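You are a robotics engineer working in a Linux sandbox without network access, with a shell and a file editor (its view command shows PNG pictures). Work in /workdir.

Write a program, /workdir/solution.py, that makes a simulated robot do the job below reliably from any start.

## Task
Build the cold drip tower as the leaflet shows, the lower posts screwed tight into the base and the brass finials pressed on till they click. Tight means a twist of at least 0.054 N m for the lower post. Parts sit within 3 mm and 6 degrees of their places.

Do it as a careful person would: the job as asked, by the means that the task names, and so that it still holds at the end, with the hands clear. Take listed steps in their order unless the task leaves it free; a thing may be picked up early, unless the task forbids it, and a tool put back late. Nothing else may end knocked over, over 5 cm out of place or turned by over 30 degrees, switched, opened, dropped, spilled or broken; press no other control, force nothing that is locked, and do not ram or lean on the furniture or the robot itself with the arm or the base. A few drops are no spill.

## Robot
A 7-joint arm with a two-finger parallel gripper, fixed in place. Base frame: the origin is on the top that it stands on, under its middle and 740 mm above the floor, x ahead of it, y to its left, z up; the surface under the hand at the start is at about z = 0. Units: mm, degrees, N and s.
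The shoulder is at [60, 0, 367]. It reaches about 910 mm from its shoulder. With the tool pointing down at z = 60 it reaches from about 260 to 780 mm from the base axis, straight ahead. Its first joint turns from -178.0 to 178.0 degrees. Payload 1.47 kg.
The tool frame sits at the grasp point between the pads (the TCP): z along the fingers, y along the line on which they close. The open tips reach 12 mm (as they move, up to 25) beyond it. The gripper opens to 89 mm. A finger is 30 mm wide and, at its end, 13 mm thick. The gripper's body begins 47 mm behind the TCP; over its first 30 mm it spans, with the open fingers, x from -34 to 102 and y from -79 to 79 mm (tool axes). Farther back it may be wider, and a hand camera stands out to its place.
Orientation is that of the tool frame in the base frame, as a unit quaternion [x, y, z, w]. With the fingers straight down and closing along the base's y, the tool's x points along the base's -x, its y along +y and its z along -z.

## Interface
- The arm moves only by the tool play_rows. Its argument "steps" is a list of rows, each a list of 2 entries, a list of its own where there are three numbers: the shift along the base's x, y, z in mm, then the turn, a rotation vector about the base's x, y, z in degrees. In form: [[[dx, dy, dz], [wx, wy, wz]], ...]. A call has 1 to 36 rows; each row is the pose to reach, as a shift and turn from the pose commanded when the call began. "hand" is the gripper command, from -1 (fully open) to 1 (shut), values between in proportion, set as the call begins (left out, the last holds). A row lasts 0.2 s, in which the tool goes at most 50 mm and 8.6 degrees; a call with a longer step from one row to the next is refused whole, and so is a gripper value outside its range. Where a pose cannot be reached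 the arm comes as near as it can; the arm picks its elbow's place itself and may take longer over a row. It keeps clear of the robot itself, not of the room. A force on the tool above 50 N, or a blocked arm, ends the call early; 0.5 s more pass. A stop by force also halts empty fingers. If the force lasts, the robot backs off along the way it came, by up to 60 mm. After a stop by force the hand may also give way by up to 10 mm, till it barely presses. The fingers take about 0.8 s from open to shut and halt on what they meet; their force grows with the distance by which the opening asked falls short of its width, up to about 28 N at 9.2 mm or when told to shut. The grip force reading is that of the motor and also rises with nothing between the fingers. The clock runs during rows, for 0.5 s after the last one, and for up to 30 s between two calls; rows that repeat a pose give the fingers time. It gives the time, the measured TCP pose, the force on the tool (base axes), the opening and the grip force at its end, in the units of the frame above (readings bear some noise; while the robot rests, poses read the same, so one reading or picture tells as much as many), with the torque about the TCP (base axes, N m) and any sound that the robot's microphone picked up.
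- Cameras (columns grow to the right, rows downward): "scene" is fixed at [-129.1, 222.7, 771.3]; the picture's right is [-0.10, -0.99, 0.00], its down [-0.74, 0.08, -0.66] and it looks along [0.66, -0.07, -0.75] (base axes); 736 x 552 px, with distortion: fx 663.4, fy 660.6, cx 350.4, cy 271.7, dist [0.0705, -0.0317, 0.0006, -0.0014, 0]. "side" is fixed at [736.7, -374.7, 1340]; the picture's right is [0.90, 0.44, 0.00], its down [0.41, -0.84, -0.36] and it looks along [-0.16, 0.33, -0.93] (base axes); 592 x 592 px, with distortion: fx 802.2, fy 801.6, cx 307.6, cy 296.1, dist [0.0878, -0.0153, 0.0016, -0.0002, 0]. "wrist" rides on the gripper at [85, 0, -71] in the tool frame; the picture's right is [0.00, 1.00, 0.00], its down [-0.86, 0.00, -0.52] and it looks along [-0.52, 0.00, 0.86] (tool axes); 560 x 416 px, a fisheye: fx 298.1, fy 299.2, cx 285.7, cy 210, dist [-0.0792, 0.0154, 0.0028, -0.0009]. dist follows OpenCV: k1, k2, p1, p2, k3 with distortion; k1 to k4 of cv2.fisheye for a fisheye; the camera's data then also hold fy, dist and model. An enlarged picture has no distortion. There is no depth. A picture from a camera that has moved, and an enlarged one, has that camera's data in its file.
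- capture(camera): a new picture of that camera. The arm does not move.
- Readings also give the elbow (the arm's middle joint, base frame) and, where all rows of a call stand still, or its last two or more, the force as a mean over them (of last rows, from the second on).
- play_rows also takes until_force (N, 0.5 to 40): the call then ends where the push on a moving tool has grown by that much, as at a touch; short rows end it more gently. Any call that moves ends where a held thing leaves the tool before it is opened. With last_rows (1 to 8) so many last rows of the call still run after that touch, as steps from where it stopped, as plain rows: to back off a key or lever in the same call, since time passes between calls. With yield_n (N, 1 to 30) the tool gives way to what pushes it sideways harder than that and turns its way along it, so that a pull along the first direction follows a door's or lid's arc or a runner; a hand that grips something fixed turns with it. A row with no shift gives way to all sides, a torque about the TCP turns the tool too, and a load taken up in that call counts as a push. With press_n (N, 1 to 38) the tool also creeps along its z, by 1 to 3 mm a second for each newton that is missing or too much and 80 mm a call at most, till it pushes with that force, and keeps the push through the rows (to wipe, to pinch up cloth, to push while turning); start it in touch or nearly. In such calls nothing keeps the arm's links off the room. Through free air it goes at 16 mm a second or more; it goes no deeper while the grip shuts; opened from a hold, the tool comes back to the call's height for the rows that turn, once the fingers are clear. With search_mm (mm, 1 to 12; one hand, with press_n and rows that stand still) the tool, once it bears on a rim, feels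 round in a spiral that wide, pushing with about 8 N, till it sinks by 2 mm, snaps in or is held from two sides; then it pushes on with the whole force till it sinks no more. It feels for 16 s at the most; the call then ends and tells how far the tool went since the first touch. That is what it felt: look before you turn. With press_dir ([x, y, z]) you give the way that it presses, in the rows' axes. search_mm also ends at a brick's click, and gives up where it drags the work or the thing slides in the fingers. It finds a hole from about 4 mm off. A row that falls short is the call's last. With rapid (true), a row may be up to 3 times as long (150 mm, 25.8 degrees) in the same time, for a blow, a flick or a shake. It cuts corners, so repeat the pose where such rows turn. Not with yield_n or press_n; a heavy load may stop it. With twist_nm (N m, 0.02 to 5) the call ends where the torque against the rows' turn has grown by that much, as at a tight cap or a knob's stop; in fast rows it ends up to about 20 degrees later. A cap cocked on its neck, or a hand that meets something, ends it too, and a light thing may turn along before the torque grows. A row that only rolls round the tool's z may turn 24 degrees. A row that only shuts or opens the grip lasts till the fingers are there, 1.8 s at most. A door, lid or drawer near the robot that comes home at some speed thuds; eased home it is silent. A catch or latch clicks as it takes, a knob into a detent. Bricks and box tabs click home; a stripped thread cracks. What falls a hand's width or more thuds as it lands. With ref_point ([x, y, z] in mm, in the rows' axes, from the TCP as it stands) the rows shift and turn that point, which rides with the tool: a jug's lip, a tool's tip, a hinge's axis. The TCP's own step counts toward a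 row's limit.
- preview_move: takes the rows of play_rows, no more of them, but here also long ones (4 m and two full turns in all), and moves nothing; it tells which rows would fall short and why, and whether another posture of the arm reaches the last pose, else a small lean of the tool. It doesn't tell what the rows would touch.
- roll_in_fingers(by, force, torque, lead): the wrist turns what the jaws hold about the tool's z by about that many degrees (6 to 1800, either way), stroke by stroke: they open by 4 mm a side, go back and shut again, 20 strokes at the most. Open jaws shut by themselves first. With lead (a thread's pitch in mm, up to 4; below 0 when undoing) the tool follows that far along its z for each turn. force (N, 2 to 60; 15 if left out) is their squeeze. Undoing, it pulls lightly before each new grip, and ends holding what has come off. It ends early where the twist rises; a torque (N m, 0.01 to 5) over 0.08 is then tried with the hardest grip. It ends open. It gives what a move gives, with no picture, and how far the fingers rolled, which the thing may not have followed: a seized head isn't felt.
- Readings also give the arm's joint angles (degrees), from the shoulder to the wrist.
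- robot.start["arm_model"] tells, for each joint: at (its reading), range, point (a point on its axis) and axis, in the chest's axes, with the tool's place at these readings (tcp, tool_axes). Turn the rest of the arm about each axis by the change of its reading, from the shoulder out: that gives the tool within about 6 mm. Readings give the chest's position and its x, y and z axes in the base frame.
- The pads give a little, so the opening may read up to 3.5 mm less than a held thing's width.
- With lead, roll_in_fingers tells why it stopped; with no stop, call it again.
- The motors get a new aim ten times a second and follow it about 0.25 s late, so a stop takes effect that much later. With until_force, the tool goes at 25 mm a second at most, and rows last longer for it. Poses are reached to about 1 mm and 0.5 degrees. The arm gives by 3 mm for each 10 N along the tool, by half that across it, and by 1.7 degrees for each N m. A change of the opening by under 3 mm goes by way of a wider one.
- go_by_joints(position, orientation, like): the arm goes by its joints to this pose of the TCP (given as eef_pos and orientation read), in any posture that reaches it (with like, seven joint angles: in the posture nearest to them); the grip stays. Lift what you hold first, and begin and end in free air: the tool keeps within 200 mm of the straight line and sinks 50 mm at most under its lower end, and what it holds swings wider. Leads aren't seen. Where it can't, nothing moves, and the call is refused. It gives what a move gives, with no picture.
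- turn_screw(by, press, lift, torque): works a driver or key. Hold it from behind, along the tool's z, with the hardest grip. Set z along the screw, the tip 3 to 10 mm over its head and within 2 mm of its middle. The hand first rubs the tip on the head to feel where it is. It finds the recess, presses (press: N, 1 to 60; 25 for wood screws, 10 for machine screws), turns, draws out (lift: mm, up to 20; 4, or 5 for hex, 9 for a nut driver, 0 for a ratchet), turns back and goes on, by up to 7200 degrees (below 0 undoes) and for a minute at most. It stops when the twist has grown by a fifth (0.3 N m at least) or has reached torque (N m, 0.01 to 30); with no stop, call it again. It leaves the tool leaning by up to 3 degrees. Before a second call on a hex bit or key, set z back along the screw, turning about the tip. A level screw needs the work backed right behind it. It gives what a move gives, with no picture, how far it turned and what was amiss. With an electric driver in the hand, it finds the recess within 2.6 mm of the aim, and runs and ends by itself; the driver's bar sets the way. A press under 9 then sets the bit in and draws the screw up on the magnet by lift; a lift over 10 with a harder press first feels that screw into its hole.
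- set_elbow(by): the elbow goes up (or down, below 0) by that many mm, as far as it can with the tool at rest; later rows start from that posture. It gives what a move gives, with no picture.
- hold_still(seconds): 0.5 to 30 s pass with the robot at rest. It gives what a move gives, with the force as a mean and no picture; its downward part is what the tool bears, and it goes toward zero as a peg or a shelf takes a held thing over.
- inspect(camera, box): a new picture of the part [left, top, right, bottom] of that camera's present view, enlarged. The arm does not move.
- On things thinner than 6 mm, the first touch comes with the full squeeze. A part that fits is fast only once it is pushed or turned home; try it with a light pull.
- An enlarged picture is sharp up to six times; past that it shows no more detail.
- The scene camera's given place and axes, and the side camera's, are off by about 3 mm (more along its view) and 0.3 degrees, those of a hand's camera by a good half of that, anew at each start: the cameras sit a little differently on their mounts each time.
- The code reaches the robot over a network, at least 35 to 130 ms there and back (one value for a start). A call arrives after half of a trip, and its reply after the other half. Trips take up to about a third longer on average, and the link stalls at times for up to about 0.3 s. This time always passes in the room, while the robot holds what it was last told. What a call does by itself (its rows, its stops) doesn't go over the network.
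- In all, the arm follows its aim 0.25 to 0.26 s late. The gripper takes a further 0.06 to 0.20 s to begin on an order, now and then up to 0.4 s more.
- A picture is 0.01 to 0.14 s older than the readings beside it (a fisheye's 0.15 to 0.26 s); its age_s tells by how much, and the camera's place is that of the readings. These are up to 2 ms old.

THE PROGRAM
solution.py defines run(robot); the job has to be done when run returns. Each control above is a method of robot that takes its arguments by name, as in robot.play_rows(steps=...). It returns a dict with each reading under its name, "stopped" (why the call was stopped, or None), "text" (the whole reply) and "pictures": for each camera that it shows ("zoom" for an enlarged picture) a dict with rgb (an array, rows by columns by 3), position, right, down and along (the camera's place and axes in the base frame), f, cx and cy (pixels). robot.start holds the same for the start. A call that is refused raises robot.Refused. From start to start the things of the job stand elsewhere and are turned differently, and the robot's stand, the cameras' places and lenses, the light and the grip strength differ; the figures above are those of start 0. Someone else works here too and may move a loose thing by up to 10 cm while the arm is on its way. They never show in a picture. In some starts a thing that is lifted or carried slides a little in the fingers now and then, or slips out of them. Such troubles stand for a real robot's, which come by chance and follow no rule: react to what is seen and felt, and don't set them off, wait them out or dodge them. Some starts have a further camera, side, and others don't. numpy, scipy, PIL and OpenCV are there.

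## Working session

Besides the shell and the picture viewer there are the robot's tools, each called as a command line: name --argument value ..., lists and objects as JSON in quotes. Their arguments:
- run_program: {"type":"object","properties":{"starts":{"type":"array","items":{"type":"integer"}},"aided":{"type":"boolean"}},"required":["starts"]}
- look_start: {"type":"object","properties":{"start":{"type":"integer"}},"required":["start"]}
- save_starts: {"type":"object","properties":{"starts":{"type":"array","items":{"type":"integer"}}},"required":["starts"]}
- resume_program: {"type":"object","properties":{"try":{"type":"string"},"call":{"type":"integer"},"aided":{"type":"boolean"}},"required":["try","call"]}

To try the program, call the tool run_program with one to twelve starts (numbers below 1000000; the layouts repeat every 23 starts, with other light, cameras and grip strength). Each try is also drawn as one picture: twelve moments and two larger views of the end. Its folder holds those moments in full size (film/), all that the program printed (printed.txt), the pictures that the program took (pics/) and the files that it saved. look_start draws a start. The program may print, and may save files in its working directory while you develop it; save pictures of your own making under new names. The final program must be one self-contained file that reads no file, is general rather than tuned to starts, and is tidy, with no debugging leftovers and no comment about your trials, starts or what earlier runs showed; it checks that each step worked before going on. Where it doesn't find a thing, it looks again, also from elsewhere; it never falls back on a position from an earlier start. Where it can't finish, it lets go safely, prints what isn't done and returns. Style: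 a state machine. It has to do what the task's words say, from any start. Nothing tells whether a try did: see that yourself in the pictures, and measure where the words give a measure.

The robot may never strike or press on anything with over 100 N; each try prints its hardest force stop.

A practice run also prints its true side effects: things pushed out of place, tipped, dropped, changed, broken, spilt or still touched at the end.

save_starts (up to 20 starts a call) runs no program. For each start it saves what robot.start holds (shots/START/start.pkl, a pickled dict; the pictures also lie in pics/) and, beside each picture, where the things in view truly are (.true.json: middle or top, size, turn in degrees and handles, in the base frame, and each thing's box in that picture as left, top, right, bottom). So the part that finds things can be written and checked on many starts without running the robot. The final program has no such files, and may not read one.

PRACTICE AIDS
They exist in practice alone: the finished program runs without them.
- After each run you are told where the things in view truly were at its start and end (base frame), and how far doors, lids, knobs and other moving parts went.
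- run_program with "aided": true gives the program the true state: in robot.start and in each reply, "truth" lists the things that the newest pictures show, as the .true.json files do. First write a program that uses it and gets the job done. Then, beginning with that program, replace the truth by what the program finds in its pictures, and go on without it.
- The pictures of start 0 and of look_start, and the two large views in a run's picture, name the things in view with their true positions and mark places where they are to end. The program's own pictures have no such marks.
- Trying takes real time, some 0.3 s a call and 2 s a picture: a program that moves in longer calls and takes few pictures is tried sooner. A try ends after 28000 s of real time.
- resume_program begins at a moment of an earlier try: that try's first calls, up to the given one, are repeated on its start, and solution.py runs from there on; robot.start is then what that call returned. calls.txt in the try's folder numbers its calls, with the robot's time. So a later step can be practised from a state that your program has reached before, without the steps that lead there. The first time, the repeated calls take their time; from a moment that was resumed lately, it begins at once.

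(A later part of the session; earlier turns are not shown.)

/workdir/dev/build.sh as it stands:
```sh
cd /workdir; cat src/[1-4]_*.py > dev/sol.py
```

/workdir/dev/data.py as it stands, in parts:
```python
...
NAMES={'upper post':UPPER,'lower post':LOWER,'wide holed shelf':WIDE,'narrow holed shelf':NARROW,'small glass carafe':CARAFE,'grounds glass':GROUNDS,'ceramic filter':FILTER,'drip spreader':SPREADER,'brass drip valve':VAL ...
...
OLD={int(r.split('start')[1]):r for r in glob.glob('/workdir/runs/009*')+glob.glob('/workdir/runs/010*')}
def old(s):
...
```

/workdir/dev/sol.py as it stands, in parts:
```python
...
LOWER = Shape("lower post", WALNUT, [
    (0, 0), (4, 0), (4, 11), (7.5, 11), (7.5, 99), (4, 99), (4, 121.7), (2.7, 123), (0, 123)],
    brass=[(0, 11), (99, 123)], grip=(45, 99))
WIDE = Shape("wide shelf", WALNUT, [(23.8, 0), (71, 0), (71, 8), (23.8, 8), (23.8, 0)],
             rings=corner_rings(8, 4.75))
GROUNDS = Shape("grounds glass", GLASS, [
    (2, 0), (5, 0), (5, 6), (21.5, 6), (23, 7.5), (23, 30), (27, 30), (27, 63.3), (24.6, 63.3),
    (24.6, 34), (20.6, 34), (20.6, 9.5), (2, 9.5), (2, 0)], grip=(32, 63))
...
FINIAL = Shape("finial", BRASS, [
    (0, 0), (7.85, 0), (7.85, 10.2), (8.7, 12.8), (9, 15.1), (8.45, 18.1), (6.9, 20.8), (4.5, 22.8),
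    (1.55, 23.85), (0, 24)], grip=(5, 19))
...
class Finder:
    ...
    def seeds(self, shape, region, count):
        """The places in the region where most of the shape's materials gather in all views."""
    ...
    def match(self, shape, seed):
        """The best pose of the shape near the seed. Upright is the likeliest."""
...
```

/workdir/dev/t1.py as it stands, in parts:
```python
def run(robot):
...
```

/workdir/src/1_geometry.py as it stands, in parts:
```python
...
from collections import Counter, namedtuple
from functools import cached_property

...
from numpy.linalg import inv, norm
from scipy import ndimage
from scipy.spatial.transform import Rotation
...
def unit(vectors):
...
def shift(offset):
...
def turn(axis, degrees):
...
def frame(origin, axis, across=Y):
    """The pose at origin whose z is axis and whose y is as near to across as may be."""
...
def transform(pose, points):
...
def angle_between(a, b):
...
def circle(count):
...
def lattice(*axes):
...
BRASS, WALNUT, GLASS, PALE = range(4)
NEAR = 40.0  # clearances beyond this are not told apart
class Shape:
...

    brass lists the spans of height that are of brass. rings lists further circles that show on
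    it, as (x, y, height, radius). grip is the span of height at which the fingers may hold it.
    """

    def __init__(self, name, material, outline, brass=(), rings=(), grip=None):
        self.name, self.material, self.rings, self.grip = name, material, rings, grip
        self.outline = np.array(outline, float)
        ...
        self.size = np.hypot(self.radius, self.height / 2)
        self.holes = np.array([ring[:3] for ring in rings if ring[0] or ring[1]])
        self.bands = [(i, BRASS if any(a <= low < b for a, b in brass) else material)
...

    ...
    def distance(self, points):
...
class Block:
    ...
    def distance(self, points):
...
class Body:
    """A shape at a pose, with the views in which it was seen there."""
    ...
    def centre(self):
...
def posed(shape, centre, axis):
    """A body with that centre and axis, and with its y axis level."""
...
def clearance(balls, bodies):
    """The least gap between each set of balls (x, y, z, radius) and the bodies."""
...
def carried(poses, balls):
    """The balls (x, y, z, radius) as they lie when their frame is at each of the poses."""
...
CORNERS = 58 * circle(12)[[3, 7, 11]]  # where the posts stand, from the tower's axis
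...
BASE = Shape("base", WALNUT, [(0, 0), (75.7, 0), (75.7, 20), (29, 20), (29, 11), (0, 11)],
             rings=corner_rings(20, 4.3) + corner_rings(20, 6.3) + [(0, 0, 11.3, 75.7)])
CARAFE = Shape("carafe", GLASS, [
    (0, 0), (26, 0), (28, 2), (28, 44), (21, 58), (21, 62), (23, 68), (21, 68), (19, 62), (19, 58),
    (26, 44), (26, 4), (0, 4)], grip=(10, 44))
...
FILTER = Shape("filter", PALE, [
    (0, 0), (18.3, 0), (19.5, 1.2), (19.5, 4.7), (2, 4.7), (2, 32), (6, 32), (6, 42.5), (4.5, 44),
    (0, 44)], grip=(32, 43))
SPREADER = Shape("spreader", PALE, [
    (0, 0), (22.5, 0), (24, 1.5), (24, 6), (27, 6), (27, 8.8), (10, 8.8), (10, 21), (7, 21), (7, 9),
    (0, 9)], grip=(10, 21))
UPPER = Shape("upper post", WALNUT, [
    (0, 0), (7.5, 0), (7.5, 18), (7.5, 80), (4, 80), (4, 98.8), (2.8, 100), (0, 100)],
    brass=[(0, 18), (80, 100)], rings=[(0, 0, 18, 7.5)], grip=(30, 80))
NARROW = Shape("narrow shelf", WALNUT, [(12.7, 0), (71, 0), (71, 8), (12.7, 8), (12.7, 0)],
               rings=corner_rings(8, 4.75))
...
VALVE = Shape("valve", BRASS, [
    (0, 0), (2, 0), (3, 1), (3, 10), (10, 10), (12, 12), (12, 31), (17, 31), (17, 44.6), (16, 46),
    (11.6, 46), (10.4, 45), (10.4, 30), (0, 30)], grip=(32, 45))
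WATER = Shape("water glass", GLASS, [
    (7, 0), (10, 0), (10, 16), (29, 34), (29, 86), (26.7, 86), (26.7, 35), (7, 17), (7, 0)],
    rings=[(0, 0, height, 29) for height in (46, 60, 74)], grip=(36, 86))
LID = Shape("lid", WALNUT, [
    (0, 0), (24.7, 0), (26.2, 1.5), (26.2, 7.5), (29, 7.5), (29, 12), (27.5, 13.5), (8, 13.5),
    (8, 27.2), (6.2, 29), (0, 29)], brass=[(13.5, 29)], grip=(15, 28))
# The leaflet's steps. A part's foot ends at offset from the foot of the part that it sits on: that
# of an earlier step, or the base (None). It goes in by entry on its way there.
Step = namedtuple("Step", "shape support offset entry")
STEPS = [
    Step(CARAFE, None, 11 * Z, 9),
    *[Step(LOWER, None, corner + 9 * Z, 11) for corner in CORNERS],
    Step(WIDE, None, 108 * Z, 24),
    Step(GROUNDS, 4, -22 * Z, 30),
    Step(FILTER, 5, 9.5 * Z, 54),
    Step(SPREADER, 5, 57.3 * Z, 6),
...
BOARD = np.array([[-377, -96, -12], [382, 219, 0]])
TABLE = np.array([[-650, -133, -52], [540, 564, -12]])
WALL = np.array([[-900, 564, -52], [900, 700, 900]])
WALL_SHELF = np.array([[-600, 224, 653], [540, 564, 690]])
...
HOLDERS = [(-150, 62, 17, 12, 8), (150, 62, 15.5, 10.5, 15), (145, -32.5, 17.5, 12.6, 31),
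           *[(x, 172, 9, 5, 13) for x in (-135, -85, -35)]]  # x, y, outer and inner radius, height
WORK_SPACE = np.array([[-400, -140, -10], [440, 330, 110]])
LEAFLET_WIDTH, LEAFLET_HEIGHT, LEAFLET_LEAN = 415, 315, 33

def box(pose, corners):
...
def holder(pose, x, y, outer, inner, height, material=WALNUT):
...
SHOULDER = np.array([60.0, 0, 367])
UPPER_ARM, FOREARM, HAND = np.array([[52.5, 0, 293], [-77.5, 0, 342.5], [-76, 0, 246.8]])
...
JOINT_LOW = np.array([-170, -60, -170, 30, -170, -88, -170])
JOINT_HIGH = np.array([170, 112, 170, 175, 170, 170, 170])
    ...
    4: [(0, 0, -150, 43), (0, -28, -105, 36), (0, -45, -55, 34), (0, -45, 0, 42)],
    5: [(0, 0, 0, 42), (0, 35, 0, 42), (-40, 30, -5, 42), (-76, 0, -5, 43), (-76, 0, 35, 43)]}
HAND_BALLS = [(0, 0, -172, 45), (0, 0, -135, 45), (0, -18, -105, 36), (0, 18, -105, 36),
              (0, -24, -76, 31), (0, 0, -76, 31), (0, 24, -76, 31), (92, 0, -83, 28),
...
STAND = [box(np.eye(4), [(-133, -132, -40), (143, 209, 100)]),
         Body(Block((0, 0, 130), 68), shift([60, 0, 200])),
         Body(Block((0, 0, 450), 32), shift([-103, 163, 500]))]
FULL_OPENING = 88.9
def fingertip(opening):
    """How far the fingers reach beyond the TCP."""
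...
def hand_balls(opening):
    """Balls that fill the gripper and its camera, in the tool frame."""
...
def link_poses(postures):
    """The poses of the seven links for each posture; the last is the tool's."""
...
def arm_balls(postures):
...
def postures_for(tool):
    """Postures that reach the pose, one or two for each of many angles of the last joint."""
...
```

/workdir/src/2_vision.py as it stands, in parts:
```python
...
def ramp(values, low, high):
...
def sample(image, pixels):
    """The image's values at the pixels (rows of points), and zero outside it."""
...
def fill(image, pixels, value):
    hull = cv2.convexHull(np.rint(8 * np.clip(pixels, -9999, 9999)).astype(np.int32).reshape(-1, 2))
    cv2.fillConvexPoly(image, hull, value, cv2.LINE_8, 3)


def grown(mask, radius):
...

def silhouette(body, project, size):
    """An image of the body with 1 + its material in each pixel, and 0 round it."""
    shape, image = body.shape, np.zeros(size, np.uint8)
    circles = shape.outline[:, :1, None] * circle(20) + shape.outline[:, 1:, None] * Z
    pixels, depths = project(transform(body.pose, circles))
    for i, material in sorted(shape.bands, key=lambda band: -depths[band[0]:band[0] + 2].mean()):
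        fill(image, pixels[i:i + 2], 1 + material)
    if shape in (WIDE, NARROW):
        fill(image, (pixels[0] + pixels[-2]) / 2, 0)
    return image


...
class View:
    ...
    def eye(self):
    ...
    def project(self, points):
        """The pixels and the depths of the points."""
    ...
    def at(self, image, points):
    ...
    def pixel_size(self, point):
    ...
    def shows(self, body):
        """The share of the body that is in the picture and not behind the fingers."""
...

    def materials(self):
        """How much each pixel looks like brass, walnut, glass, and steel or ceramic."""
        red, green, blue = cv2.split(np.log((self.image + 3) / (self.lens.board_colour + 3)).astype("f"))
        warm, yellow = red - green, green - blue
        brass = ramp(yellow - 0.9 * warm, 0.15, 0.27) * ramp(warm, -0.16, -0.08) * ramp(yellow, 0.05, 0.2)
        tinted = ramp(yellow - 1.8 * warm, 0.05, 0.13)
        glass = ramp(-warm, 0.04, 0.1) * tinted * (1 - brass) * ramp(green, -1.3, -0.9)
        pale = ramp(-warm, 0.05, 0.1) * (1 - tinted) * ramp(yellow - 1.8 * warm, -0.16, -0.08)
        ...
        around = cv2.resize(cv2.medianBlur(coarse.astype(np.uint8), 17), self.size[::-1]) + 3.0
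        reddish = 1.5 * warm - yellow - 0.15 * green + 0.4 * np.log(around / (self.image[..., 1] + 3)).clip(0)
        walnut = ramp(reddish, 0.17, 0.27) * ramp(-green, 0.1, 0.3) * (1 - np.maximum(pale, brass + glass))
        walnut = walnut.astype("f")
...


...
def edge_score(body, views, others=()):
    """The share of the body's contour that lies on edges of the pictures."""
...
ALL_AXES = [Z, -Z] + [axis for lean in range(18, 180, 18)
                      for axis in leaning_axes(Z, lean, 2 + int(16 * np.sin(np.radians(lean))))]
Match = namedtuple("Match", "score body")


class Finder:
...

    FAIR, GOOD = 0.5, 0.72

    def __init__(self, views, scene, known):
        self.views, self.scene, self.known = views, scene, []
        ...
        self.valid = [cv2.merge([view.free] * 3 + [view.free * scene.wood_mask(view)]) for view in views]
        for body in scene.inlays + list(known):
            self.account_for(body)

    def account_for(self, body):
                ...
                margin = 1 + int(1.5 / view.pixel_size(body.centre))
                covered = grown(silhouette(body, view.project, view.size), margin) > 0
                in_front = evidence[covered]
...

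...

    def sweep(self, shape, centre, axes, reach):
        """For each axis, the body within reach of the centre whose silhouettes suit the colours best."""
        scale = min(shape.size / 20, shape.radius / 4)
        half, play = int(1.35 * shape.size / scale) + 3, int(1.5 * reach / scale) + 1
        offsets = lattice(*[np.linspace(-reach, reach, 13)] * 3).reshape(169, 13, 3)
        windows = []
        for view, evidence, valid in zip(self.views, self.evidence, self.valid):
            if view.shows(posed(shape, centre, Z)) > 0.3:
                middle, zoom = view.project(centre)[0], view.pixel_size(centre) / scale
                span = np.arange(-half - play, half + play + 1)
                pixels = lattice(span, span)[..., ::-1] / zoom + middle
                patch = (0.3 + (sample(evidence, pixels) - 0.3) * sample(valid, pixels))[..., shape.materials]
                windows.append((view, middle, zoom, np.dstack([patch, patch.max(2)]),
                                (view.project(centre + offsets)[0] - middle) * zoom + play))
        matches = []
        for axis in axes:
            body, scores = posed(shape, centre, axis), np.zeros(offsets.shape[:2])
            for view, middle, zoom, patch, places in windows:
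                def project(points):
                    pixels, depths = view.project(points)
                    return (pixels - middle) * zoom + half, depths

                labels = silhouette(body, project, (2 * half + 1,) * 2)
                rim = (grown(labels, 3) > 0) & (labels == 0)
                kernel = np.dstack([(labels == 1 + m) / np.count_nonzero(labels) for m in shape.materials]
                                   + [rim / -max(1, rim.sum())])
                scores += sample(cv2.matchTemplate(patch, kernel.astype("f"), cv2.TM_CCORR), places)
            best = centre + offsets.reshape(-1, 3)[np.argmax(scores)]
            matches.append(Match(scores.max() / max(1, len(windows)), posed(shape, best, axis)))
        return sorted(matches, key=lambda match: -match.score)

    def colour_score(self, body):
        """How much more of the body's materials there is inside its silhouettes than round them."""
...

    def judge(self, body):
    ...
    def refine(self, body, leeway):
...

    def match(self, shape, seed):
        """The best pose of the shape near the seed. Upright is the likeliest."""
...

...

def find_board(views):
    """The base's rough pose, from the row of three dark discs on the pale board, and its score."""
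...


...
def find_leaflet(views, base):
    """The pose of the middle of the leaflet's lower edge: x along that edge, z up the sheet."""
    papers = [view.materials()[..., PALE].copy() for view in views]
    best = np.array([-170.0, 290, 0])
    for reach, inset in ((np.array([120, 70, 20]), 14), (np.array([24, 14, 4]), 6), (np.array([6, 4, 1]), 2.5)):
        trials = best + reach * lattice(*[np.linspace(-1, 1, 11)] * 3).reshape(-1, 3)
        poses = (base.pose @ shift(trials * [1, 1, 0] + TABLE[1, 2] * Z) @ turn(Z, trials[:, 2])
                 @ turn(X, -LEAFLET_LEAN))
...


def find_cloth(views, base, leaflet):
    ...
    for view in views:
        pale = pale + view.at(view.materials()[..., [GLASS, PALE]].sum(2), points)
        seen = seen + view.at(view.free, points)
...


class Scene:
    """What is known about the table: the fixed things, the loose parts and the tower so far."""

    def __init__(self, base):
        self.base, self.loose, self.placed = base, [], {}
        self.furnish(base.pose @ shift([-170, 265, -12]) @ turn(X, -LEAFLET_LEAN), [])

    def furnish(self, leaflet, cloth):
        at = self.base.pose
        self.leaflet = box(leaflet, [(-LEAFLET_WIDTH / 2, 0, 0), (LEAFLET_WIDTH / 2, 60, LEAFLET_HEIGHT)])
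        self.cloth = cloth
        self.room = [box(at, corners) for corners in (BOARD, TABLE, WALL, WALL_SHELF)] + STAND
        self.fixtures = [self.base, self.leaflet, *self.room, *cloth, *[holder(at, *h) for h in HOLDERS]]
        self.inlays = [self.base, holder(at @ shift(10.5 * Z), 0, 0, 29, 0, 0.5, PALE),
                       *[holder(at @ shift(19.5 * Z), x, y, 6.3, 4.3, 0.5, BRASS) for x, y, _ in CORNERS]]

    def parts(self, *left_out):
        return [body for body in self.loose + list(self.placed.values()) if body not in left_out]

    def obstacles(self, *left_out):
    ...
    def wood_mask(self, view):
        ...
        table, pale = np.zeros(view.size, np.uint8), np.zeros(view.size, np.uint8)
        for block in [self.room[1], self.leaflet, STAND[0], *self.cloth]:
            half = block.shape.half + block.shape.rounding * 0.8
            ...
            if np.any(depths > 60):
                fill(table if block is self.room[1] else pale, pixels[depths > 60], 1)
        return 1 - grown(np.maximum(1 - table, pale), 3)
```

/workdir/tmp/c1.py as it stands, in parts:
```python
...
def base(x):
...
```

```bash
cd /workdir; python3 - <<'E'
s=open('src/2_vision.py').read()
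s=s.replace('''    def materials(self):
        """How much each pixel looks like brass, walnut, glass, and steel or ceramic."""
        red, green, blue = cv2.split(np.log((self.image + 3) / (self.lens.board_colour + 3)).astype("f"))
        warm, yellow = red - green, green - blue
''','''    def tints(self):
        """How much lighter, redder and yellower than the board each pixel is, as logarithms."""
        red, green, blue = cv2.split(np.log((self.image + 3) / (self.lens.board_colour + 3)).astype("f"))
        return green, red - green, green - blue

    def paleness(self):
        """How much each pixel looks like paper or cloth, with what is printed on it."""
        _, warm, yellow = self.tints()
        pale = ramp(-warm - 0.5 * yellow, 0.03, 0.12) * self.free
        return cv2.morphologyEx(pale, cv2.MORPH_CLOSE, np.ones((int(self.focal / 24) * 2 + 1,) * 2))

    def materials(self):
        """How much each pixel looks like brass, walnut, glass, and steel or ceramic."""
        light, warm, yellow = self.tints()
''')
s=s.replace("ramp(green, -1.3, -0.9)","ramp(light, -1.3, -0.9)").replace("- 0.15 * green +","- 0.15 * light +").replace("ramp(-green, 0.1, 0.3)","ramp(-light, 0.1, 0.3)")
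s=s.replace("papers = [view.materials()[..., PALE].copy() for view in views]","papers = [view.paleness() for view in views]")
s=s.replace("view.at(view.materials()[..., [GLASS, PALE]].sum(2), points)","view.at(view.paleness(), points)")
s=s.replace("shift(trials * [1, 1, 0] + TABLE[1, 2] * Z)","shift(trials * [1, 1, 0] + (TABLE[1, 2] + 5) * Z)")
s=s.replace("((np.array([120, 70, 20]), 14), (np.array([24, 14, 4]), 6), (np.array([6, 4, 1]), 2.5))","(([130, 70, 20], 16), ([30, 14, 4], 7), ([8, 4, 1], 3))")
open('src/2_vision.py','w').write(s)
s=open('src/1_geometry.py').read()
s=s.replace("= 415, 315, 33","= 425, 310, 30")
open('src/1_geometry.py','w').write(s)
E
sh dev/build.sh; cat > tmp/v5.py <<'E'
import sys; sys.path.insert(0,'dev')
from data import *
S=[int(a) for a in sys.argv[1:]] or sorted(OLD)
for s in S:
    V,B,T=old(s); base=Body(BASE,B); t=time.time(); L=find_leaflet(V,base); C=find_cloth(V,base,L); l=inv(B)@L
    sc=Scene(base); sc.furnish(L,C); t1=time.time(); F=Finder(V,sc,[]); out=F.find([x.shape for x in STEPS],WORK_SPACE)
    print(s,l[:2,3],len(C),'%.0f %.0f'%(t1-t,time.time()-t1),'found',len(out),[k.name for k in Counter(x.shape for x in STEPS)-Counter(b.shape for b in out)])
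    line=''
    for b in out:
        F.known.remove(b); e=edge_score(b,b.views,F.known); F.known.append(b); c=Finder(V,sc,[x for x in out if x is not b]).colour_score(b)
        tt=[x for x in T if NAMES.get(x['name']) is b.shape]; x=min(tt,key=lambda x:norm(b.centre-x['centre'])) if tt else None
        tilt=angle_between(b.axis,Z)
        bad=x is None or norm(b.centre-x['centre'])>4.5 or abs(tilt-x['tilt'])>5
        line+=' %s%s %.0f/%.0f'%('\n   !!' if bad else '',b.shape.name[:4],100*c,100*e)+(' T%.0f'%tilt if tilt>2 else '')+(' %s true %s T%s\n'%(b.centre.round(),x and x['centre'],x and x['tilt']) if bad else '')
    print(line,flush=True)
    pickle.dump(([(b.shape.name,b.pose) for b in out],B,L,[(c.shape.rounding,c.pose) for c in C]),open(f'tmp/w{s}.pkl','wb'))
E
export OMP_NUM_THREADS=1; (python3 tmp/v5.py 4 2 8 > tmp/o1 2>&1 &  python3 tmp/v5.py 20 11 5 > tmp/o2 2>&1; wait); cat tmp/o1 tmp/o2
```

```text
Still running in the background as job /tmp/bash_jobs.1000/292374ef19cc (pid 3603).
```

```bash
cd /workdir; cat tmp/o1 tmp/o2; top -bn1 | head -12
```

```text
4 [-159.6  320.8] 10 1 215 found 12 ['lower post', 'wide shelf', 'upper post', 'lid']
 
   !!narr 66/52 T4 [835.   9.  28.] true [830.0, 11.0, 30.0] T0
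 
   !!wate 92/43 [685. 128.  59.] true [681.0, 129.0, 55.0] T0
 cara 78/41 
   !!grou 84/36 T80 [303. 301.  32.] true [299.0, 301.0, 27.0] T80
 lowe 71/59 
   !!lowe 68/59 [408. 192.  73.] true [405.0, 193.0, 76.0] T0
 spre 87/67 filt 77/58 
   !!valv 79/55 T73 [629. 280.  15.] true [624.0, 280.0, 14.0] T75
 fini 69/64 
   !!fini 64/61 T154 [482. -94.  10.] true [479.0, -91.0, 12.0] T0
 
   !!fini 71/63 T161 [826. 201.  33.] true [479.0, -91.0, 12.0] T0

2 [-124.   306.8] 11 1 228 found 18 []
 narr 72/79 wide 59/57 wate 92/45 cara 84/49 grou 81/32 T20 lid 74/64 uppe 74/70 uppe 74/64 uppe 69/62 
   !!lowe 57/64 [503. 191.  74.] true [455.0, 193.0, 76.0] T0
 lowe 62/55 
   !!lowe 58/58 [403. 191.  72.] true [405.0, 193.0, 76.0] T0
 
   !!filt 84/65 [203. 230.  40.] true [205.0, 231.0, 34.0] T0
 spre 63/63 valv 81/64 T179 fini 71/75 fini 66/68 
   !!fini 74/56 [702. 250.  10.] true [702.0, 59.0, 24.0] T0

20 [-223.6  322. ] 11 1 234 found 16 ['upper post', 'lid']
 
   !!narr 59/57 [828.  11.  22.] true [830.0, 11.0, 30.0] T0
 wide 52/66 cara 82/49 
   !!wate 82/46 [646. 260.  39.] true [647.0, 257.0, 43.0] T0
 
   !!grou 86/43 [671. -76.  37.] true [674.0, -76.0, 44.0] T0
 lowe 67/67 
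   !!lowe 62/56 [500. 194.  73.] true [455.0, 193.0, 76.0] T0
 
   !!lowe 60/56 [450. 194.  72.] true [455.0, 193.0, 76.0] T0
 
   !!uppe 56/57 [625. 198.  54.] true [625.0, 193.0, 62.0] T0
 
   !!uppe 59/47 [571. 194.  60.] true [575.0, 193.0, 62.0] T0
 
   !!spre 81/70 T34 [220. 250.  24.] true [223.0, 248.0, 21.0] T33
 
   !!filt 76/63 T23 [372. 264.  30.] true [376.0, 263.0, 27.0] T23
 valv 82/53 
   !!fini 75/73 [373. 149.  26.] true [377.0, 146.0, 24.0] T0
 
   !!fini 70/65 [435. 131.  26.] true [377.0, 146.0, 24.0] T0
 fini 68/60
11 [-208.4  314.4] 10 1 213 found 12 ['lower post', 'wide shelf', 'upper post', 'lid']
 narr 60/58 cara 83/47 grou 91/40 wate 88/40 lowe 72/66 lowe 68/66 spre 89/77 filt 66/61 T27 valv 68/58 fini 71/60 
   !!fini 67/59 [ 755. -476.   29.] true [472.0, -448.0, 24.0] T0
 fini 72/63
top - 11:33:34 up  2:22,  0 users,  load average: 2.22, 2.02, 1.22
Tasks: 76 total, 3 running, 73 sleep, 0 d-sleep, 0 stopped, 0 zombie
%Cpu(s): 97.7 us,  2.3 sy,  0.0 ni,  0.0 id,  0.0 wa,  0.0 hi,  0.0 si,  0.0 st 
MiB Mem :   3987.3 total,   3129.9 free,    889.6 used,    183.5 buff/cache     
MiB Swap:      0.0 total,      0.0 free,      0.0 used.   3097.6 avail Mem 

  PID USER      PR  NI    VIRT    RES    SHR S  %CPU  %MEM     TIME+ COMMAND
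 3611 agent     20   0  722996 350288  52468 R  96.6   8.6   9:08.59 python3.13
 3610 agent     20   0  702288 329632  52528 R  91.7   8.1   9:04.70 python3.13
 3630 agent     20   0    8484   5640   3388 R   4.8   0.1   0:00.01 top
    1 root      10 -10   67608  12868   9564 S   0.0   0.3   0:44.44 process_a+
    2 root      20   0       0      0      0 S   0.0   0.0   0:00.00 kthreadd
```

```bash
kill -- -$(cat /tmp/bash_jobs.1000/292374ef19cc/pid); cd /workdir; cat > tmp/p1.py <<'E'
import sys; sys.path.insert(0,'dev')
from data import *
import cProfile,pstats
cv2.setNumThreads(1)
V,B,T=old(2); base=Body(BASE,B); sc=Scene(base); F=Finder(V,sc,[])
def f():
    for sh in (LOWER,GROUNDS,FINIAL,WIDE):
        t=time.time(); seeds=list(F.seeds(sh,WORK_SPACE,3)); t1=time.time(); m=F.match(sh,seeds[0]); print(sh.name,np.array(seeds).round().tolist(),t1-t,time.time()-t1,m.score)
cProfile.run('f()','tmp/prof'); pstats.Stats('tmp/prof').sort_stats('tottime').print_stats(14)
E
OMP_NUM_THREADS=1 python3 tmp/p1.py | cut -c1-170
```

```text
lower post [[780.0, 29.0, 66.0], [292.0, 41.0, 66.0], [840.0, 37.0, 66.0]] 1.246276617050171 3.611848831176758 0.15375498551089628
grounds glass [[680.0, -69.0, 72.0], [400.0, -69.0, 42.0], [400.0, 121.0, 62.0]] 0.09131431579589844 2.879077434539795 0.3945427125248745
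finial [[492.0, 297.0, 38.0], [748.0, 181.0, 30.0], [700.0, 249.0, 14.0]] 1.067065715789795 1.5427966117858887 0.1621320899568705
wide shelf [[830.0, 11.0, 22.0], [250.0, 21.0, 22.0], [740.0, 181.0, 22.0]] 0.07709312438964844 2.862339735031128 0.6258754948868424
Mon Dec 21 11:33:56 2026    tmp/prof

         1586026 function calls in 13.377 seconds

   Ordered by: internal time
   List reduced from 272 to 14 due to restriction <14>

   ncalls  tottime  percall  cumtime  percall filename:lineno(function)
     2384    5.531    0.002    5.531    0.002 {matchTemplate}
     4832    1.440    0.000    1.470    0.000 /workdir/dev/sol.py:506(project)
     4544    0.545    0.000    0.545    0.000 {remap}
    30330    0.382    0.000    0.382    0.000 {method 'reduce' of 'numpy.ufunc' objects}
       40    0.349    0.009    8.651    0.216 /workdir/dev/sol.py:702(sweep)
       16    0.294    0.018    2.479    0.155 /workdir/dev/sol.py:680(seeds)
      304    0.205    0.001    0.747    0.002 /workdir/dev/sol.py:150(contour)
    40696    0.186    0.000    0.186    0.000 {method 'astype' of 'numpy.ndarray' objects}
     3306    0.186    0.000    0.209    0.000 /workdir/dev/sol.py:52(transform)
     2512    0.180    0.000    0.180    0.000 {dilate}
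      512    0.175    0.000    0.175    0.000 {method 'nonzero' of 'numpy.ndarray' objects}
```

```bash
cd /workdir; python3 - <<'E'
s=open('src/2_vision.py').read()
a=s.index("    def sweep(self"); b=s.index("    def colour_score")
s=s[:a]+'''    def sweep(self, shape, centre, axes, reach):
        """For each axis, the body within reach of the centre whose silhouettes suit the colours best."""
        scale = min(shape.size / (12 if len(axes) > 20 else 20), shape.radius / 3)
        half, play = int(1.3 * shape.size / scale) + 3, int(1.5 * reach / scale) + 1
        span = np.arange(fft.next_fast_len(2 * (half + play) + 1, real=True)) - half - play
        offsets = lattice(*[np.linspace(-reach, reach, 15)] * 3).reshape(225, 15, 3)
        bodies = [posed(shape, centre, axis) for axis in axes]
        scores, count = np.zeros((len(axes), 225, 15), "f"), 1e-6
        for view, evidence, valid in zip(self.views, self.evidence, self.valid):
            if view.shows(bodies[0]) < 0.3:
                continue
            middle, zoom = view.project(centre)[0], view.pixel_size(centre) / scale
            pixels = lattice(span, span)[..., ::-1] / zoom + middle
            patch = (0.3 + (sample(evidence, pixels) - 0.3) * sample(valid, pixels))[..., shape.materials]
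            labels = np.array([silhouette(body, view, (2 * half + 1,) * 2, zoom, half - zoom * middle)
                               for body in bodies])
            rims = np.array([(grown(label, 2) > 0) & (label == 0) for label in labels])
            area = np.count_nonzero(labels, axis=(1, 2), keepdims=True).astype("f")
            layers = [(patch[..., i], (labels == 1 + m) / area) for i, m in enumerate(shape.materials)]
            layers.append((patch.max(2), rims / -rims.sum((1, 2), "f", keepdims=True)))
            spectrum = sum(fft.rfft2(layer) * fft.rfft2(kernels, layer.shape).conj() for layer, kernels in layers)
            places = (view.project(centre + offsets)[0] - middle) * zoom + play
            scores += [sample(fits, places) for fits in fft.irfft2(spectrum, patch.shape[:2])]
            count += 1
        matches = [Match(score.max() / count, posed(shape, centre + offsets.reshape(-1, 3)[score.argmax()], axis))
                   for score, axis in zip(scores, axes)]
        return sorted(matches, key=lambda match: -match.score)

'''+s[b:]
s=s.replace('''def silhouette(body, project, size):
    """An image of the body with 1 + its material in each pixel, and 0 round it."""
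    shape, image = body.shape, np.zeros(size, np.uint8)
    circles = shape.outline[:, :1, None] * circle(20) + shape.outline[:, 1:, None] * Z
    pixels, depths = project(transform(body.pose, circles))
    for i, material in sorted(shape.bands, key=lambda band: -depths[band[0]:band[0] + 2].mean()):
        fill(image, pixels[i:i + 2], 1 + material)
    if shape in (WIDE, NARROW):
        fill(image, (pixels[0] + pixels[-2]) / 2, 0)
    return image
''','''def silhouette(body, view, size=None, zoom=1, offset=0):
    """An image of the body with 1 + its material in each pixel, and 0 round it."""
    image = np.zeros(size or view.size, np.uint8)
    pixels, depths = view.project(transform(body.pose, body.shape.circles))
    pixels, depths = pixels * zoom + offset, depths.mean(1)
    for i, material in sorted(body.shape.bands, key=lambda band: -depths[band[0]] - depths[band[0] + 1]):
        fill(image, pixels[i:i + 2], 1 + material)
    if body.shape in (WIDE, NARROW):
        fill(image, 0.4 * (pixels[0] + pixels[-2]) + 0.2 * pixels[[0, -2]].mean((0, 1)), 0)
    return image
''')
s=s.replace("silhouette(body, view.project, view.size)","silhouette(body, view)")
s=s.replace("cv2.convexHull(np.rint(8 * np.clip(pixels, -9999, 9999)).astype(np.int32).reshape(-1, 2))","cv2.convexHull((8 * pixels + 0.5).astype(np.int32).reshape(-1, 2))")
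s=s.replace("for body in scene.inlays + list(known):","for body in known:")
a=s.index("    def match(self"); b=s.index("def find_board")
s=s[:a]+'''    def standing(self, shape, seed):
        """The shape's best poses near the seed on its foot or on its head. The first is likelier."""
        matches = []
        for score, body in self.sweep(shape, seed, [Z, -Z], 0.7 * shape.size):
            if score > 0.3 and (body.axis[2] > 0 or not len(shape.holes)):
                level = self.refine(body, 0.1)
                matches += [Match(level.score + 0.02 + 0.01 * body.axis[2], level.body), self.refine(level.body, 5)]
        return matches

    def leaning(self, shape, seed):
        """The shape's best poses near the seed, whichever way it lies."""
        matches, tried = [], []
        for score, body in self.sweep(shape, seed, ALL_AXES, 0.7 * shape.size):
            if score > 0.35 and len(tried) < 4 and all(angle_between(body.axis, a) > 40 for a in tried):
                tried.append(body.axis)
                matches.append(self.refine(body, 10))
        return matches

    def find(self, shapes, region):
        """As many of the shapes as can be found in the region, which is measured from the base."""
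        wanted, found = Counter(shapes), []
        for group in ((WIDE, NARROW), (GROUNDS, WATER, CARAFE), (LOWER, UPPER), (LID,),
                      (SPREADER, FILTER), (VALVE,), (FINIAL,)):
            count, matches = sum(wanted[shape] for shape in group), []
            for seed in self.seeds(group[0], region, count + 4) if count else ():
                here = [match for shape in group if wanted[shape] for match in self.standing(shape, seed)]
                if not any(match.score > GOOD[match.body.shape.material] for match in here):
                    here += [match for shape in group if wanted[shape] for match in self.leaning(shape, seed)]
                matches += here
                sure = {tuple(seed) for score, body in matches if score > GOOD[body.shape.material]}
            for score, body in sorted(matches, key=lambda match: -match.score):
                if wanted[body.shape] and score > FAIR and self.judge(body).score > FAIR:
                    wanted[body.shape] -= 1
                    found.append(body)
                    self.account_for(body)
        return found


'''+s[b:]
s=s.replace('''    FAIR, GOOD = 0.5, 0.72

''','').replace('Match = namedtuple("Match", "score body")\n','Match = namedtuple("Match", "score body")\nFAIR, GOOD = 0.5, {BRASS: 0.72, WALNUT: 0.68, GLASS: 0.62, PALE: 0.72}\n')
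a=s.index("class Scene:"); b=s.index("    def parts(self")
s=s[:a]+'''class Scene:
    """What is known about the table: the fixed things, the loose parts and the tower so far."""

    def __init__(self, base, leaflet=None, cloth=()):
        at = base.pose
        self.base, self.cloth, self.loose, self.placed = base, list(cloth), [], {}
        self.table = box(at, TABLE)
        self.fixtures = [base, self.table, *STAND, *cloth, *[holder(at, *h) for h in HOLDERS],
                         *[box(at, corners) for corners in (BOARD, WALL, WALL_SHELF)]]
        if leaflet is None:
            self.leaflet = box(at, UNSEEN_BACK)
            self.fixtures.append(box(at, UNSEEN_FRONT))
        else:
            self.leaflet = box(leaflet, [(-LEAFLET_WIDTH / 2, 0, -5), (LEAFLET_WIDTH / 2, 60, LEAFLET_HEIGHT)])
        self.fixtures.append(self.leaflet)
        self.inlays = [base, holder(at @ shift(10.5 * Z), 0, 0, 29, 0, 0.5, PALE),
                       *[holder(at @ shift(19.5 * Z), x, y, 6.3, 4.3, 0.5, BRASS) for x, y, _ in CORNERS]]

'''+s[b:]
s=s.replace("[self.room[1], self.leaflet","[self.table, self.leaflet").replace("block is self.room[1]","block is self.table")
open('src/2_vision.py','w').write(s)
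s=open('src/1_geometry.py').read()
s=s.replace("from scipy import ndimage","from scipy import fft, ndimage")
s=s.replace("        self.holes = np","        self.circles = self.outline[:, :1, None] * circle(20) + self.outline[:, 1:, None] * Z\n        self.holes = np")
s=s.replace("WORK_SPACE =","UNSEEN_FRONT = np.array([[-400, -133, -12], [540, 564, 135]])  # kept clear of till it has been seen\nUNSEEN_BACK = np.array([[-500, 430, -12], [150, 564, 240]])\nWORK_SPACE =")
s=s.replace(", (-76, 0, -5, 43), (-76, 0, 35, 43)]}","]}").replace("HAND_BALLS = [(0, 0, -172, 45),","HAND_BALLS = [(0, 0, -252, 45), (0, 0, -212, 45), (0, 0, -172, 45),")
s=s.replace("grip is the span of height at which the fingers may hold it","grips lists the spans of height that the fingers may hold").replace("rings=(), grip=None","rings=(), grips=()").replace("self.rings, self.grip = name, material, rings, grip","self.rings, self.grips = name, material, rings, grips")
import re
s=re.sub(r"grip=\((\d+), (\d+)\)",r"grips=[(\1, \2)]",s).replace("grips=[(32, 45)]","grips=[(32, 45), (13, 30)]")
s=s.replace('''# of an earlier step, or the base (None). It goes in by entry on its way there.
Step = namedtuple("Step", "shape support offset entry")''','''# of an earlier step, or the base (None). It goes in by entry on its way there, and is let go when
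# short of it by short: a lower post has still to be screwed in, and the filter is out of reach.
Step = namedtuple("Step", "shape support offset entry short", defaults=[0])''').replace("corner + 9 * Z, 11)","corner + 9 * Z, 11, 4)").replace("9.5 * Z, 54)","9.5 * Z, 54, 18)")
s=s.replace("from functools import cached_property","from functools import cache, cached_property")
open('src/1_geometry.py','w').write(s)
E
cat > src/3_planning.py <<'E'
# ------------------------------------------------------------------------------------------------
# Planning
# ------------------------------------------------------------------------------------------------

FINGER_GAP, ARM_GAP, TRAVEL_GAP = 1.2, 12, 20  # least clearances
YAWS = turn(Z, np.arange(0, 360, 15))

# hold is the part's pose in the tool frame; lean is the angle between the tool and the part's axis.
Grip = namedtuple("Grip", "hold width opening lean cost")
Stance = namedtuple("Stance", "cost tool posture")
Transfer = namedtuple("Transfer", "cost grip hold pick hover put")


def shelf_grips(shape):
    """One finger, or a corner of it, goes into the middle hole and the other on the rim."""
    bore, dip = shape.outline[0, 0], 7
    for lean in (0,) if shape is WIDE else (-45, 45):
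        inner = np.sqrt(bore ** 2 - (dip if lean else 15) ** 2)
        width, corner = shape.radius - inner, -15 * np.sign(lean)
        for side in (1, -1):
            tool = (shift([0, side * (inner + width / 2), shape.height - dip]) @ turn(Y, 180 + lean)
                    @ shift([-corner, 0, -fingertip(width)]))
            yield Grip(inv(tool), width, width + (12 if lean else 18), lean + side, 0)


def round_grips(shape):
    """The pads lie on both sides of one of the spans, and the tool leans in the plane between them."""
    for rank, (low, high) in enumerate(shape.grips):
        line = np.linspace(low, high, 40)[:, None] * Z
        width = 2 * np.max(99 - shape.distance(line + 99 * X)[shape.distance(line + 99 * X) < 99])
        width = 2 * max(r for r in np.interp(line[:, 2], *shape.profile))
        tip, body = fingertip(width), [Body(shape, np.eye(4))]
        for lean, height, depth, aside in itertools.product(
                range(-165, 181, 15), np.linspace(low + 2.5, high - 2.5, 3 + (high - low) // 25),
                (3, 7, 14), (0, -9, 9)):
            tool = shift(height * Z) @ turn(Y, 180 + lean) @ shift([-aside, 0, depth - tip])
            on_pad = transform(inv(tool), line) - (tip - 19) * Z
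            touch = (high - low) * np.mean((np.abs(on_pad[:, 0]) < 14) & (np.abs(on_pad[:, 2]) < 18.5))
            middle = transform(inv(tool), (low + high) / 2 * Z)
            if touch > 4.5 and clearance(carried(tool, hand_balls(width + 3)), body) > 1:
                cost = (2 * rank + (lean / 90) ** 2 + abs(aside) / 18 + 1.5 * max(0, 1 - touch / 24) ** 2 * 2
                        + 2 * abs(np.sin(np.radians(lean))) / depth)
                yield Grip(inv(tool), width, width + 13, lean, cost)


@cache
def grips_for(shape):
    return list(shelf_grips(shape) if len(shape.holes) else round_grips(shape))


def posture_cost(postures):
    """Low where the elbow is up and no joint is near its end."""
    spare = np.minimum(postures - JOINT_LOW, JOINT_HIGH - postures)
    return (np.sum((postures[..., [2, 4, 6]] / [70, 110, 200]) ** 2, -1)
            + 2 * np.sum(np.maximum(0, 1 - spare / 25) ** 2, -1))


def tool_costs(tools, balls, obstacles, gap=FINGER_GAP):
    """A first rating of tool poses, by the gripper alone: infinite where it cannot be."""
    along, offset = tools[..., :3, 2], tools[..., :3, 3] - SHOULDER
    wrist = offset - HAND[2] * along
    span = np.hypot(np.sum(wrist * along, -1), norm(np.cross(wrist, along), axis=-1) + HAND[0])
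    lean = angle_between(along, -Z)
    costs, possible = np.full(lean.shape, np.inf), (span < 632) & (lean < 92)
    gaps = clearance(carried(tools[possible], balls), obstacles) - gap
    costs[possible] = np.where(gaps > 0, 2 * np.exp(-np.maximum(gaps, 0) / 2.5), np.inf)
    return costs + (lean / 60) ** 2 + 2 * ramp(span, 590, 632) ** 2


def stance_for(tool, obstacles, near, pull=1):
    """The best posture that reaches the pose with the arm clear of the obstacles, if there is one."""
    postures = postures_for(tool)
    if len(postures):
        gaps = clearance(arm_balls(postures), obstacles)
        costs = posture_cost(postures) + pull * norm(postures - near, axis=1) / 200 + (1 - gaps / NEAR) ** 2
        costs[gaps < ARM_GAP] = np.inf
        if costs.min() < np.inf:
            return Stance(costs.min(), tool, postures[costs.argmin()])
    return None


def way_out(tool, balls, obstacles, directions, length):
    """The shift along that direction which keeps the balls clearest, and its clearance."""
    ways = unit(directions)[:, None] * np.linspace(0, length, 8)[1:, None]
    gaps = clearance(carried(shift(ways) @ tool, balls), obstacles)
    best = np.argmax(np.minimum(gaps, 3).sum(1) - 0.5 * np.arange(len(ways)))
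    return ways[best, -1], gaps[best].min()


def retreat(tool, opening, obstacles):
    """Poses that take the open fingers off a part and on to where the camera sees it, if any do."""
    back, balls = -tool[:3, 2], hand_balls(opening)
    way, gap = way_out(tool, balls, obstacles, [back, Z, back + Z], 30)
    near = shift(way) @ tool
    way, further_gap = way_out(near, balls, obstacles, [back, back + Z, Z], 70)
    return [near, shift(way) @ near] if min(gap, further_gap) > FINGER_GAP / 2 else None


def best_put(body, hold, width, places, obstacles, near, costs=None):
    """The best stance that sets the held body at one of the places, each a (cost, pose)."""
    tools = np.array([pose for _, pose in places]) @ inv(hold)
    if costs is None:
        costs = tool_costs(tools, hand_balls(width + 8), obstacles) + [cost for cost, _ in places]
    found = []
    for i in np.argsort(costs)[:24]:
        if costs[i] == np.inf or found and costs[i] > min(stance.cost for stance in found):
            break
        stance = stance_for(tools[i], obstacles, near)
        raised = stance and stance_for(shift(50 * Z) @ tools[i], obstacles, stance.posture)
        if raised and retreat(tools[i], width + 8, obstacles + [Body(body.shape, places[i][1])]):
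            found.append(stance._replace(cost=stance.cost + costs[i]))
    return min(found, key=lambda stance: stance.cost, default=None)


def plan_transfer(body, places, obstacles, posture):
    """The best way to pick the body up and set it at one of the places, if there is one."""
    grips, holed = grips_for(body.shape), len(body.shape.holes) > 0
    poses, extras = np.array([pose for _, pose in places]), np.array([cost for cost, _ in places])
    options = {}
    for _, group in itertools.groupby(grips, key=lambda grip: grip.width):
        group = list(group)
        unhold = inv([grip.hold for grip in group])[:, None]
        picks = tool_costs(body.pose @ YAWS @ unhold, hand_balls(group[0].opening), obstacles)
        for grip, costs in zip(group, picks):
            puts = None
            for yaw in np.flatnonzero(costs < np.inf):
                hold = grip.hold @ inv(YAWS[yaw]) if holed else grip.hold
                if puts is None or holed:
                    puts = tool_costs(poses @ inv(hold), hand_balls(grip.width + 8), obstacles) + extras
                cost = grip.cost + costs[yaw]
                if cost + puts.min() < options.get((grip.lean, yaw), [np.inf])[0]:
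                    options[grip.lean, yaw] = cost + puts.min(), cost, yaw, grip, hold, puts
    found = []
    for bound, cost, yaw, grip, hold, puts in sorted(options.values(), key=lambda option: option[0]):
        if len(found) >= 16 or found and bound > min(transfer.cost for transfer in found):
            break
        pick = stance_for(body.pose @ YAWS[yaw] @ inv(grip.hold), obstacles, posture, 0.2)
        way = pick and retreat(pick.tool, grip.opening, obstacles + [body])
        hover = way and stance_for(way[-1], obstacles + [body], pick.posture, 10)
        put = hover and best_put(body, hold, grip.width, places, obstacles, pick.posture, puts)
        if put:
            found.append(Transfer(cost + pick.cost + put.cost, grip, inv(pick.tool) @ body.pose, pick, hover, put))
    return min(found, key=lambda transfer: transfer.cost, default=None)


def turned_places(shape, pose, cost=0):
    """The places that differ from the pose only in how the part is turned about its axis."""
    return [(cost, pose @ yaw) for yaw in (YAWS[::8] if len(shape.holes) else YAWS)]


def resting_lean(shape):
    """The angle from upright at which the shape lies on its side."""
    leans = np.arange(50, 131)
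    ups = np.column_stack([-np.sin(np.radians(leans)), np.cos(np.radians(leans))])
    depths = -np.min(ups @ (shape.outline - [0, shape.height / 2]).T, 1)
    return leans[np.argmin(depths)]


def spare_places(body, scene, lying):
    """Places for the body on the clearest spot of the board: upright, or else on its side."""
    shape, obstacles = body.shape, scene.obstacles(body)
    spots = lattice(*[np.arange(low + shape.size, high - shape.size, 10) for low, high in BOARD.T[:2]], [0])
    spots = transform(scene.base.pose, spots.reshape(-1, 3))
    floor = [thing for thing in obstacles if thing not in (scene.table, scene.board)]
    room = sum(clearance(np.c_[spots + 15 * Z, np.full(len(spots), radius)][:, None], floor) * weight
               for radius, weight in ((shape.size - 20, 3), (shape.size + 20, 1)))
    spot = spots[np.argmax(room - np.abs(norm(spots[:, :2], axis=1) - 520) / 6)]
    bearing = np.degrees(np.arctan2(spot[1], spot[0]))
    places = []
    for lean, heading in [(resting_lean(shape), bearing + h) for h in range(90, 271, 45)] if lying else [(0, 0)]:
        rest = posed(shape, spot, transform(turn(Z, heading) @ turn(Y, lean), Z)).pose
        rest[2, 3] += spot[2] - transform(rest, shape.circles)[..., 2].min()
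        places += [(0, rest @ yaw) for yaw in (YAWS[::12] if lying else YAWS)]
    return places


def plan_view(eye, target, camera, obstacles, posture):
    """A stance with the hand's camera near that eye and the target a little above its middle."""
    tools, extras = [], []
    inward = unit([-eye[0], -eye[1], 0] if norm(eye[:2]) > 450 else [eye[0], eye[1], 0])
    for up, pull in itertools.product((0, 60, -50, 130), (0, 60, 130)):
        moved = eye + up * Z + pull * inward
        tools.append(frame(moved, target - moved) @ YAWS @ turn(X, -10) @ inv(camera))
        extras.append(np.hypot(up, pull) / 25)
    tools = np.array(tools)
    costs = tool_costs(tools, hand_balls(FULL_OPENING), obstacles, TRAVEL_GAP) + np.array(extras)[:, None]
    tools, costs, found = tools.reshape(-1, 4, 4), costs.ravel(), []
    for i in np.argsort(costs)[:80]:
        if costs[i] == np.inf or found and costs[i] > min(stance.cost for stance in found):
            break
        stance = stance_for(tools[i], obstacles, posture)
        found += [stance._replace(cost=stance.cost + costs[i])] if stance else []
    return min(found, key=lambda stance: stance.cost, default=None)


def joint_line(start, goal):
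    return np.linspace(start, goal, 3 + int(np.abs(goal - start).max() / 1.5))


def plan_route(start, goal, balls, obstacles):
    """Postures from start to goal between which the joints may move evenly, or None."""
    def gaps_at(postures):
        tools = link_poses(postures)[-1]
        return tools[..., :3, 3], clearance(np.concatenate([arm_balls(postures), carried(tools, balls)], -2),
                                            obstacles)

    def passable(a, b):
        points, gaps = gaps_at(joint_line(a, b))
        way = np.r_[0, np.cumsum(norm(np.diff(points, axis=0), axis=1))]
        needed = np.minimum(gaps[0] + 0.15 * way, gaps[-1] + 0.15 * (way[-1] - way)) - 1.5
        bow = norm(points - np.linspace(points[0], points[-1], len(points)), axis=1).max()
        sag = points[[0, -1], 2].min() - points[:, 2].min()
        return np.all(gaps >= np.minimum(needed, TRAVEL_GAP)) and bow < 170 and sag < 35

    if passable(start, goal):
        return [start, goal]
    nodes = [start, goal]
    for end in (start, goal, (start + goal) / 2):
        tool = link_poses(end)[-1]
        inward = np.r_[480 * unit(tool[:2, 3]) - tool[:2, 3], 0]
        sideways = np.cross(Z, unit(tool[:3, 3] * [1, 1, 0]))
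        for up, aside in itertools.product((40, 100, 170, 250, 340), (0 * Z, 0.4 * inward, -140 * sideways)):
            stance = stance_for(shift(up * Z + aside) @ tool, obstacles, end, 10) if tool[2, 3] + up < 480 else None
            if stance and gaps_at(stance.posture)[1] > TRAVEL_GAP:
                nodes.append(stance.posture)
    nodes = np.array(nodes)
    points = link_poses(nodes)[-1][:, :3, 3]
    costs = norm(points[:, None] - points, axis=2) / 200 + np.abs(nodes[:, None] - nodes).max(2) / 120
    queue, reached = [(0, 0, [0])], set()
    while queue:
        _, cost, path = heapq.heappop(queue)
        if path[-1] in reached or len(path) > 1 and not passable(*nodes[path[-2:]]):
            continue
        if path[-1] == 1:
            return list(nodes[path])
        reached.add(path[-1])
        for i in set(range(len(nodes))) - reached:
            so_far = cost + costs[path[-1], i] + 0.5
            heapq.heappush(queue, (so_far + 1.3 * costs[i, 1], so_far, path + [i]))
    return None


E
python3 - <<'E'
s=open('/workdir/src/3_planning.py').read()
s=s.replace('''        width = 2 * np.max(99 - shape.distance(line + 99 * X)[shape.distance(line + 99 * X) < 99])
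        width = 2 * max(r for r in np.interp(line[:, 2], *shape.profile))
''','''        width = 2 * max(shape.outline[i:i + 2, 0].max() for i, _ in shape.bands
                        if shape.outline[i, 1] < high - 1 and shape.outline[i + 1, 1] > low)
''').replace("            middle = transform(inv(tool), (low + high) / 2 * Z)\n","").replace("1.5 * max(0, 1 - touch / 24) ** 2 * 2","3 * max(0, 1 - touch / 24) ** 2")
open('/workdir/src/3_planning.py','w').write(s)
s=open('/workdir/src/2_vision.py').read()
s=s.replace("        self.table = box(at, TABLE)\n","        self.table, self.board = box(at, TABLE), box(at, BOARD)\n").replace('''[base, self.table, *STAND, *cloth, *[holder(at, *h) for h in HOLDERS],
                         *[box(at, corners) for corners in (BOARD, WALL, WALL_SHELF)]]''','''[base, self.table, self.board, box(at, WALL), box(at, WALL_SHELF), *STAND, *cloth,
                         *[holder(at, *measures) for measures in HOLDERS]]''')
open('/workdir/src/2_vision.py','w').write(s)
E
sh dev/build.sh; cat > tmp/g2.py <<'E'
import sys; sys.path.insert(0,'dev')
from data import *
for sh in dict.fromkeys(s.shape for s in STEPS):
    t=time.time(); G=grips_for(sh); g=min(G,key=lambda g:g.cost); print(sh.name,len(G),'%.1fs'%(time.time()-t),{round(g.width,1) for g in G},'best',g.hold[:3,3],g.lean,round(g.cost,2),resting_lean(sh),sorted({abs(g.lean) for g in G}))
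E
OMP_NUM_THREADS=1 python3 tmp/g2.py
```

```text
carafe 843 1.0s {np.float64(56.0)} best [ 0.    0.   31.07] 0 0.0 90 [0, 15, 30, 45, 60, 75, 90, 105, 120, 135, 150, 165, 180]
lower post 951 1.2s {np.float64(15.0)} best [ 0.    0.   81.69] 0 0.0 90 [0, 15, 30, 45, 60, 75, 90, 105, 120, 135, 150, 165, 180]
wide shelf 2 0.0s {np.float64(52.5)} best [  0.   -44.74  23.18] 1 0 50 [1]
grounds glass 844 1.0s {np.float64(54.0)} best [ 0.    0.   53.43] 0 0.0 80 [0, 15, 30, 45, 60, 75, 90, 105, 120, 135, 150, 165, 180]
filter 483 0.7s {np.float64(12.0)} best [ 0.    0.   52.38] 0 0.88 110 [0, 15, 30, 45, 60, 75, 90, 105, 120, 135, 150]
spreader 37 0.7s {np.float64(20.0)} best [ 0.    0.   36.45] 0 1.2 130 [0, 15, 30, 45, 60, 75, 90]
upper post 1006 1.1s {np.float64(15.0)} best [ 0.    0.   65.69] 0 0.0 90 [0, 15, 30, 45, 60, 75, 90, 105, 120, 135, 150, 165, 180]
narrow shelf 4 0.0s {np.float64(60.4)} best [ 15.71 -40.8   21.41] -44 0 50 [44, 46]
finial 648 0.7s {np.float64(18.0)} best [ 0.    0.   25.46] 0 0.52 86 [0, 15, 30, 45, 60, 75, 90, 105, 120, 135, 150, 165, 180]
valve 777 1.4s {np.float64(24.0), np.float64(34.0)} best [ 0.    0.   51.87] 0 0.63 75 [0, 15, 30, 45, 60, 75, 90, 105, 120, 135, 150, 165, 180]
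water glass 976 1.2s {np.float64(58.0)} best [ 0.    0.   56.69] 0 0.0 90 [0, 15, 30, 45, 60, 75, 90, 105, 120, 135, 150, 165, 180]
lid 69 0.7s {np.float64(16.0)} best [ 0.    0.   39.45] 0 0.67 130 [0, 15, 30, 45, 60, 75, 90]
```

```bash
cd /workdir; grep -h -i -E "snap|rolled|left the|fell|short" runs/01[2-9]*/printed.txt runs/02*/printed.txt | cut -c1-420 | awk '!s[substr($0,1,12)]++' | head -20; sed -n 1,6p runs/021_start21/calls.txt | cut -c1-200
```

```text
['chest axes: [[1.0, 0.0, 0.0], [0.0, 1.0, 0.0], [0.0, 0.0, 1.0]]', 'fingers rolled: 1030.0', 'strokes: 7'] 222.5 [590.3  -8.1 114.8]
finial down [ 0.54 -0.7   0.5 ] [0.3, -0.3, 0.0] 17.6 stopped in row 1: the force on ['heard: snap']
1 1.2 s play_rows
2 4.3 s go_by_joints
3 6.7 s go_by_joints
4 7.7 s hold_still
5 7.8 s capture
6 7.9 s capture
```

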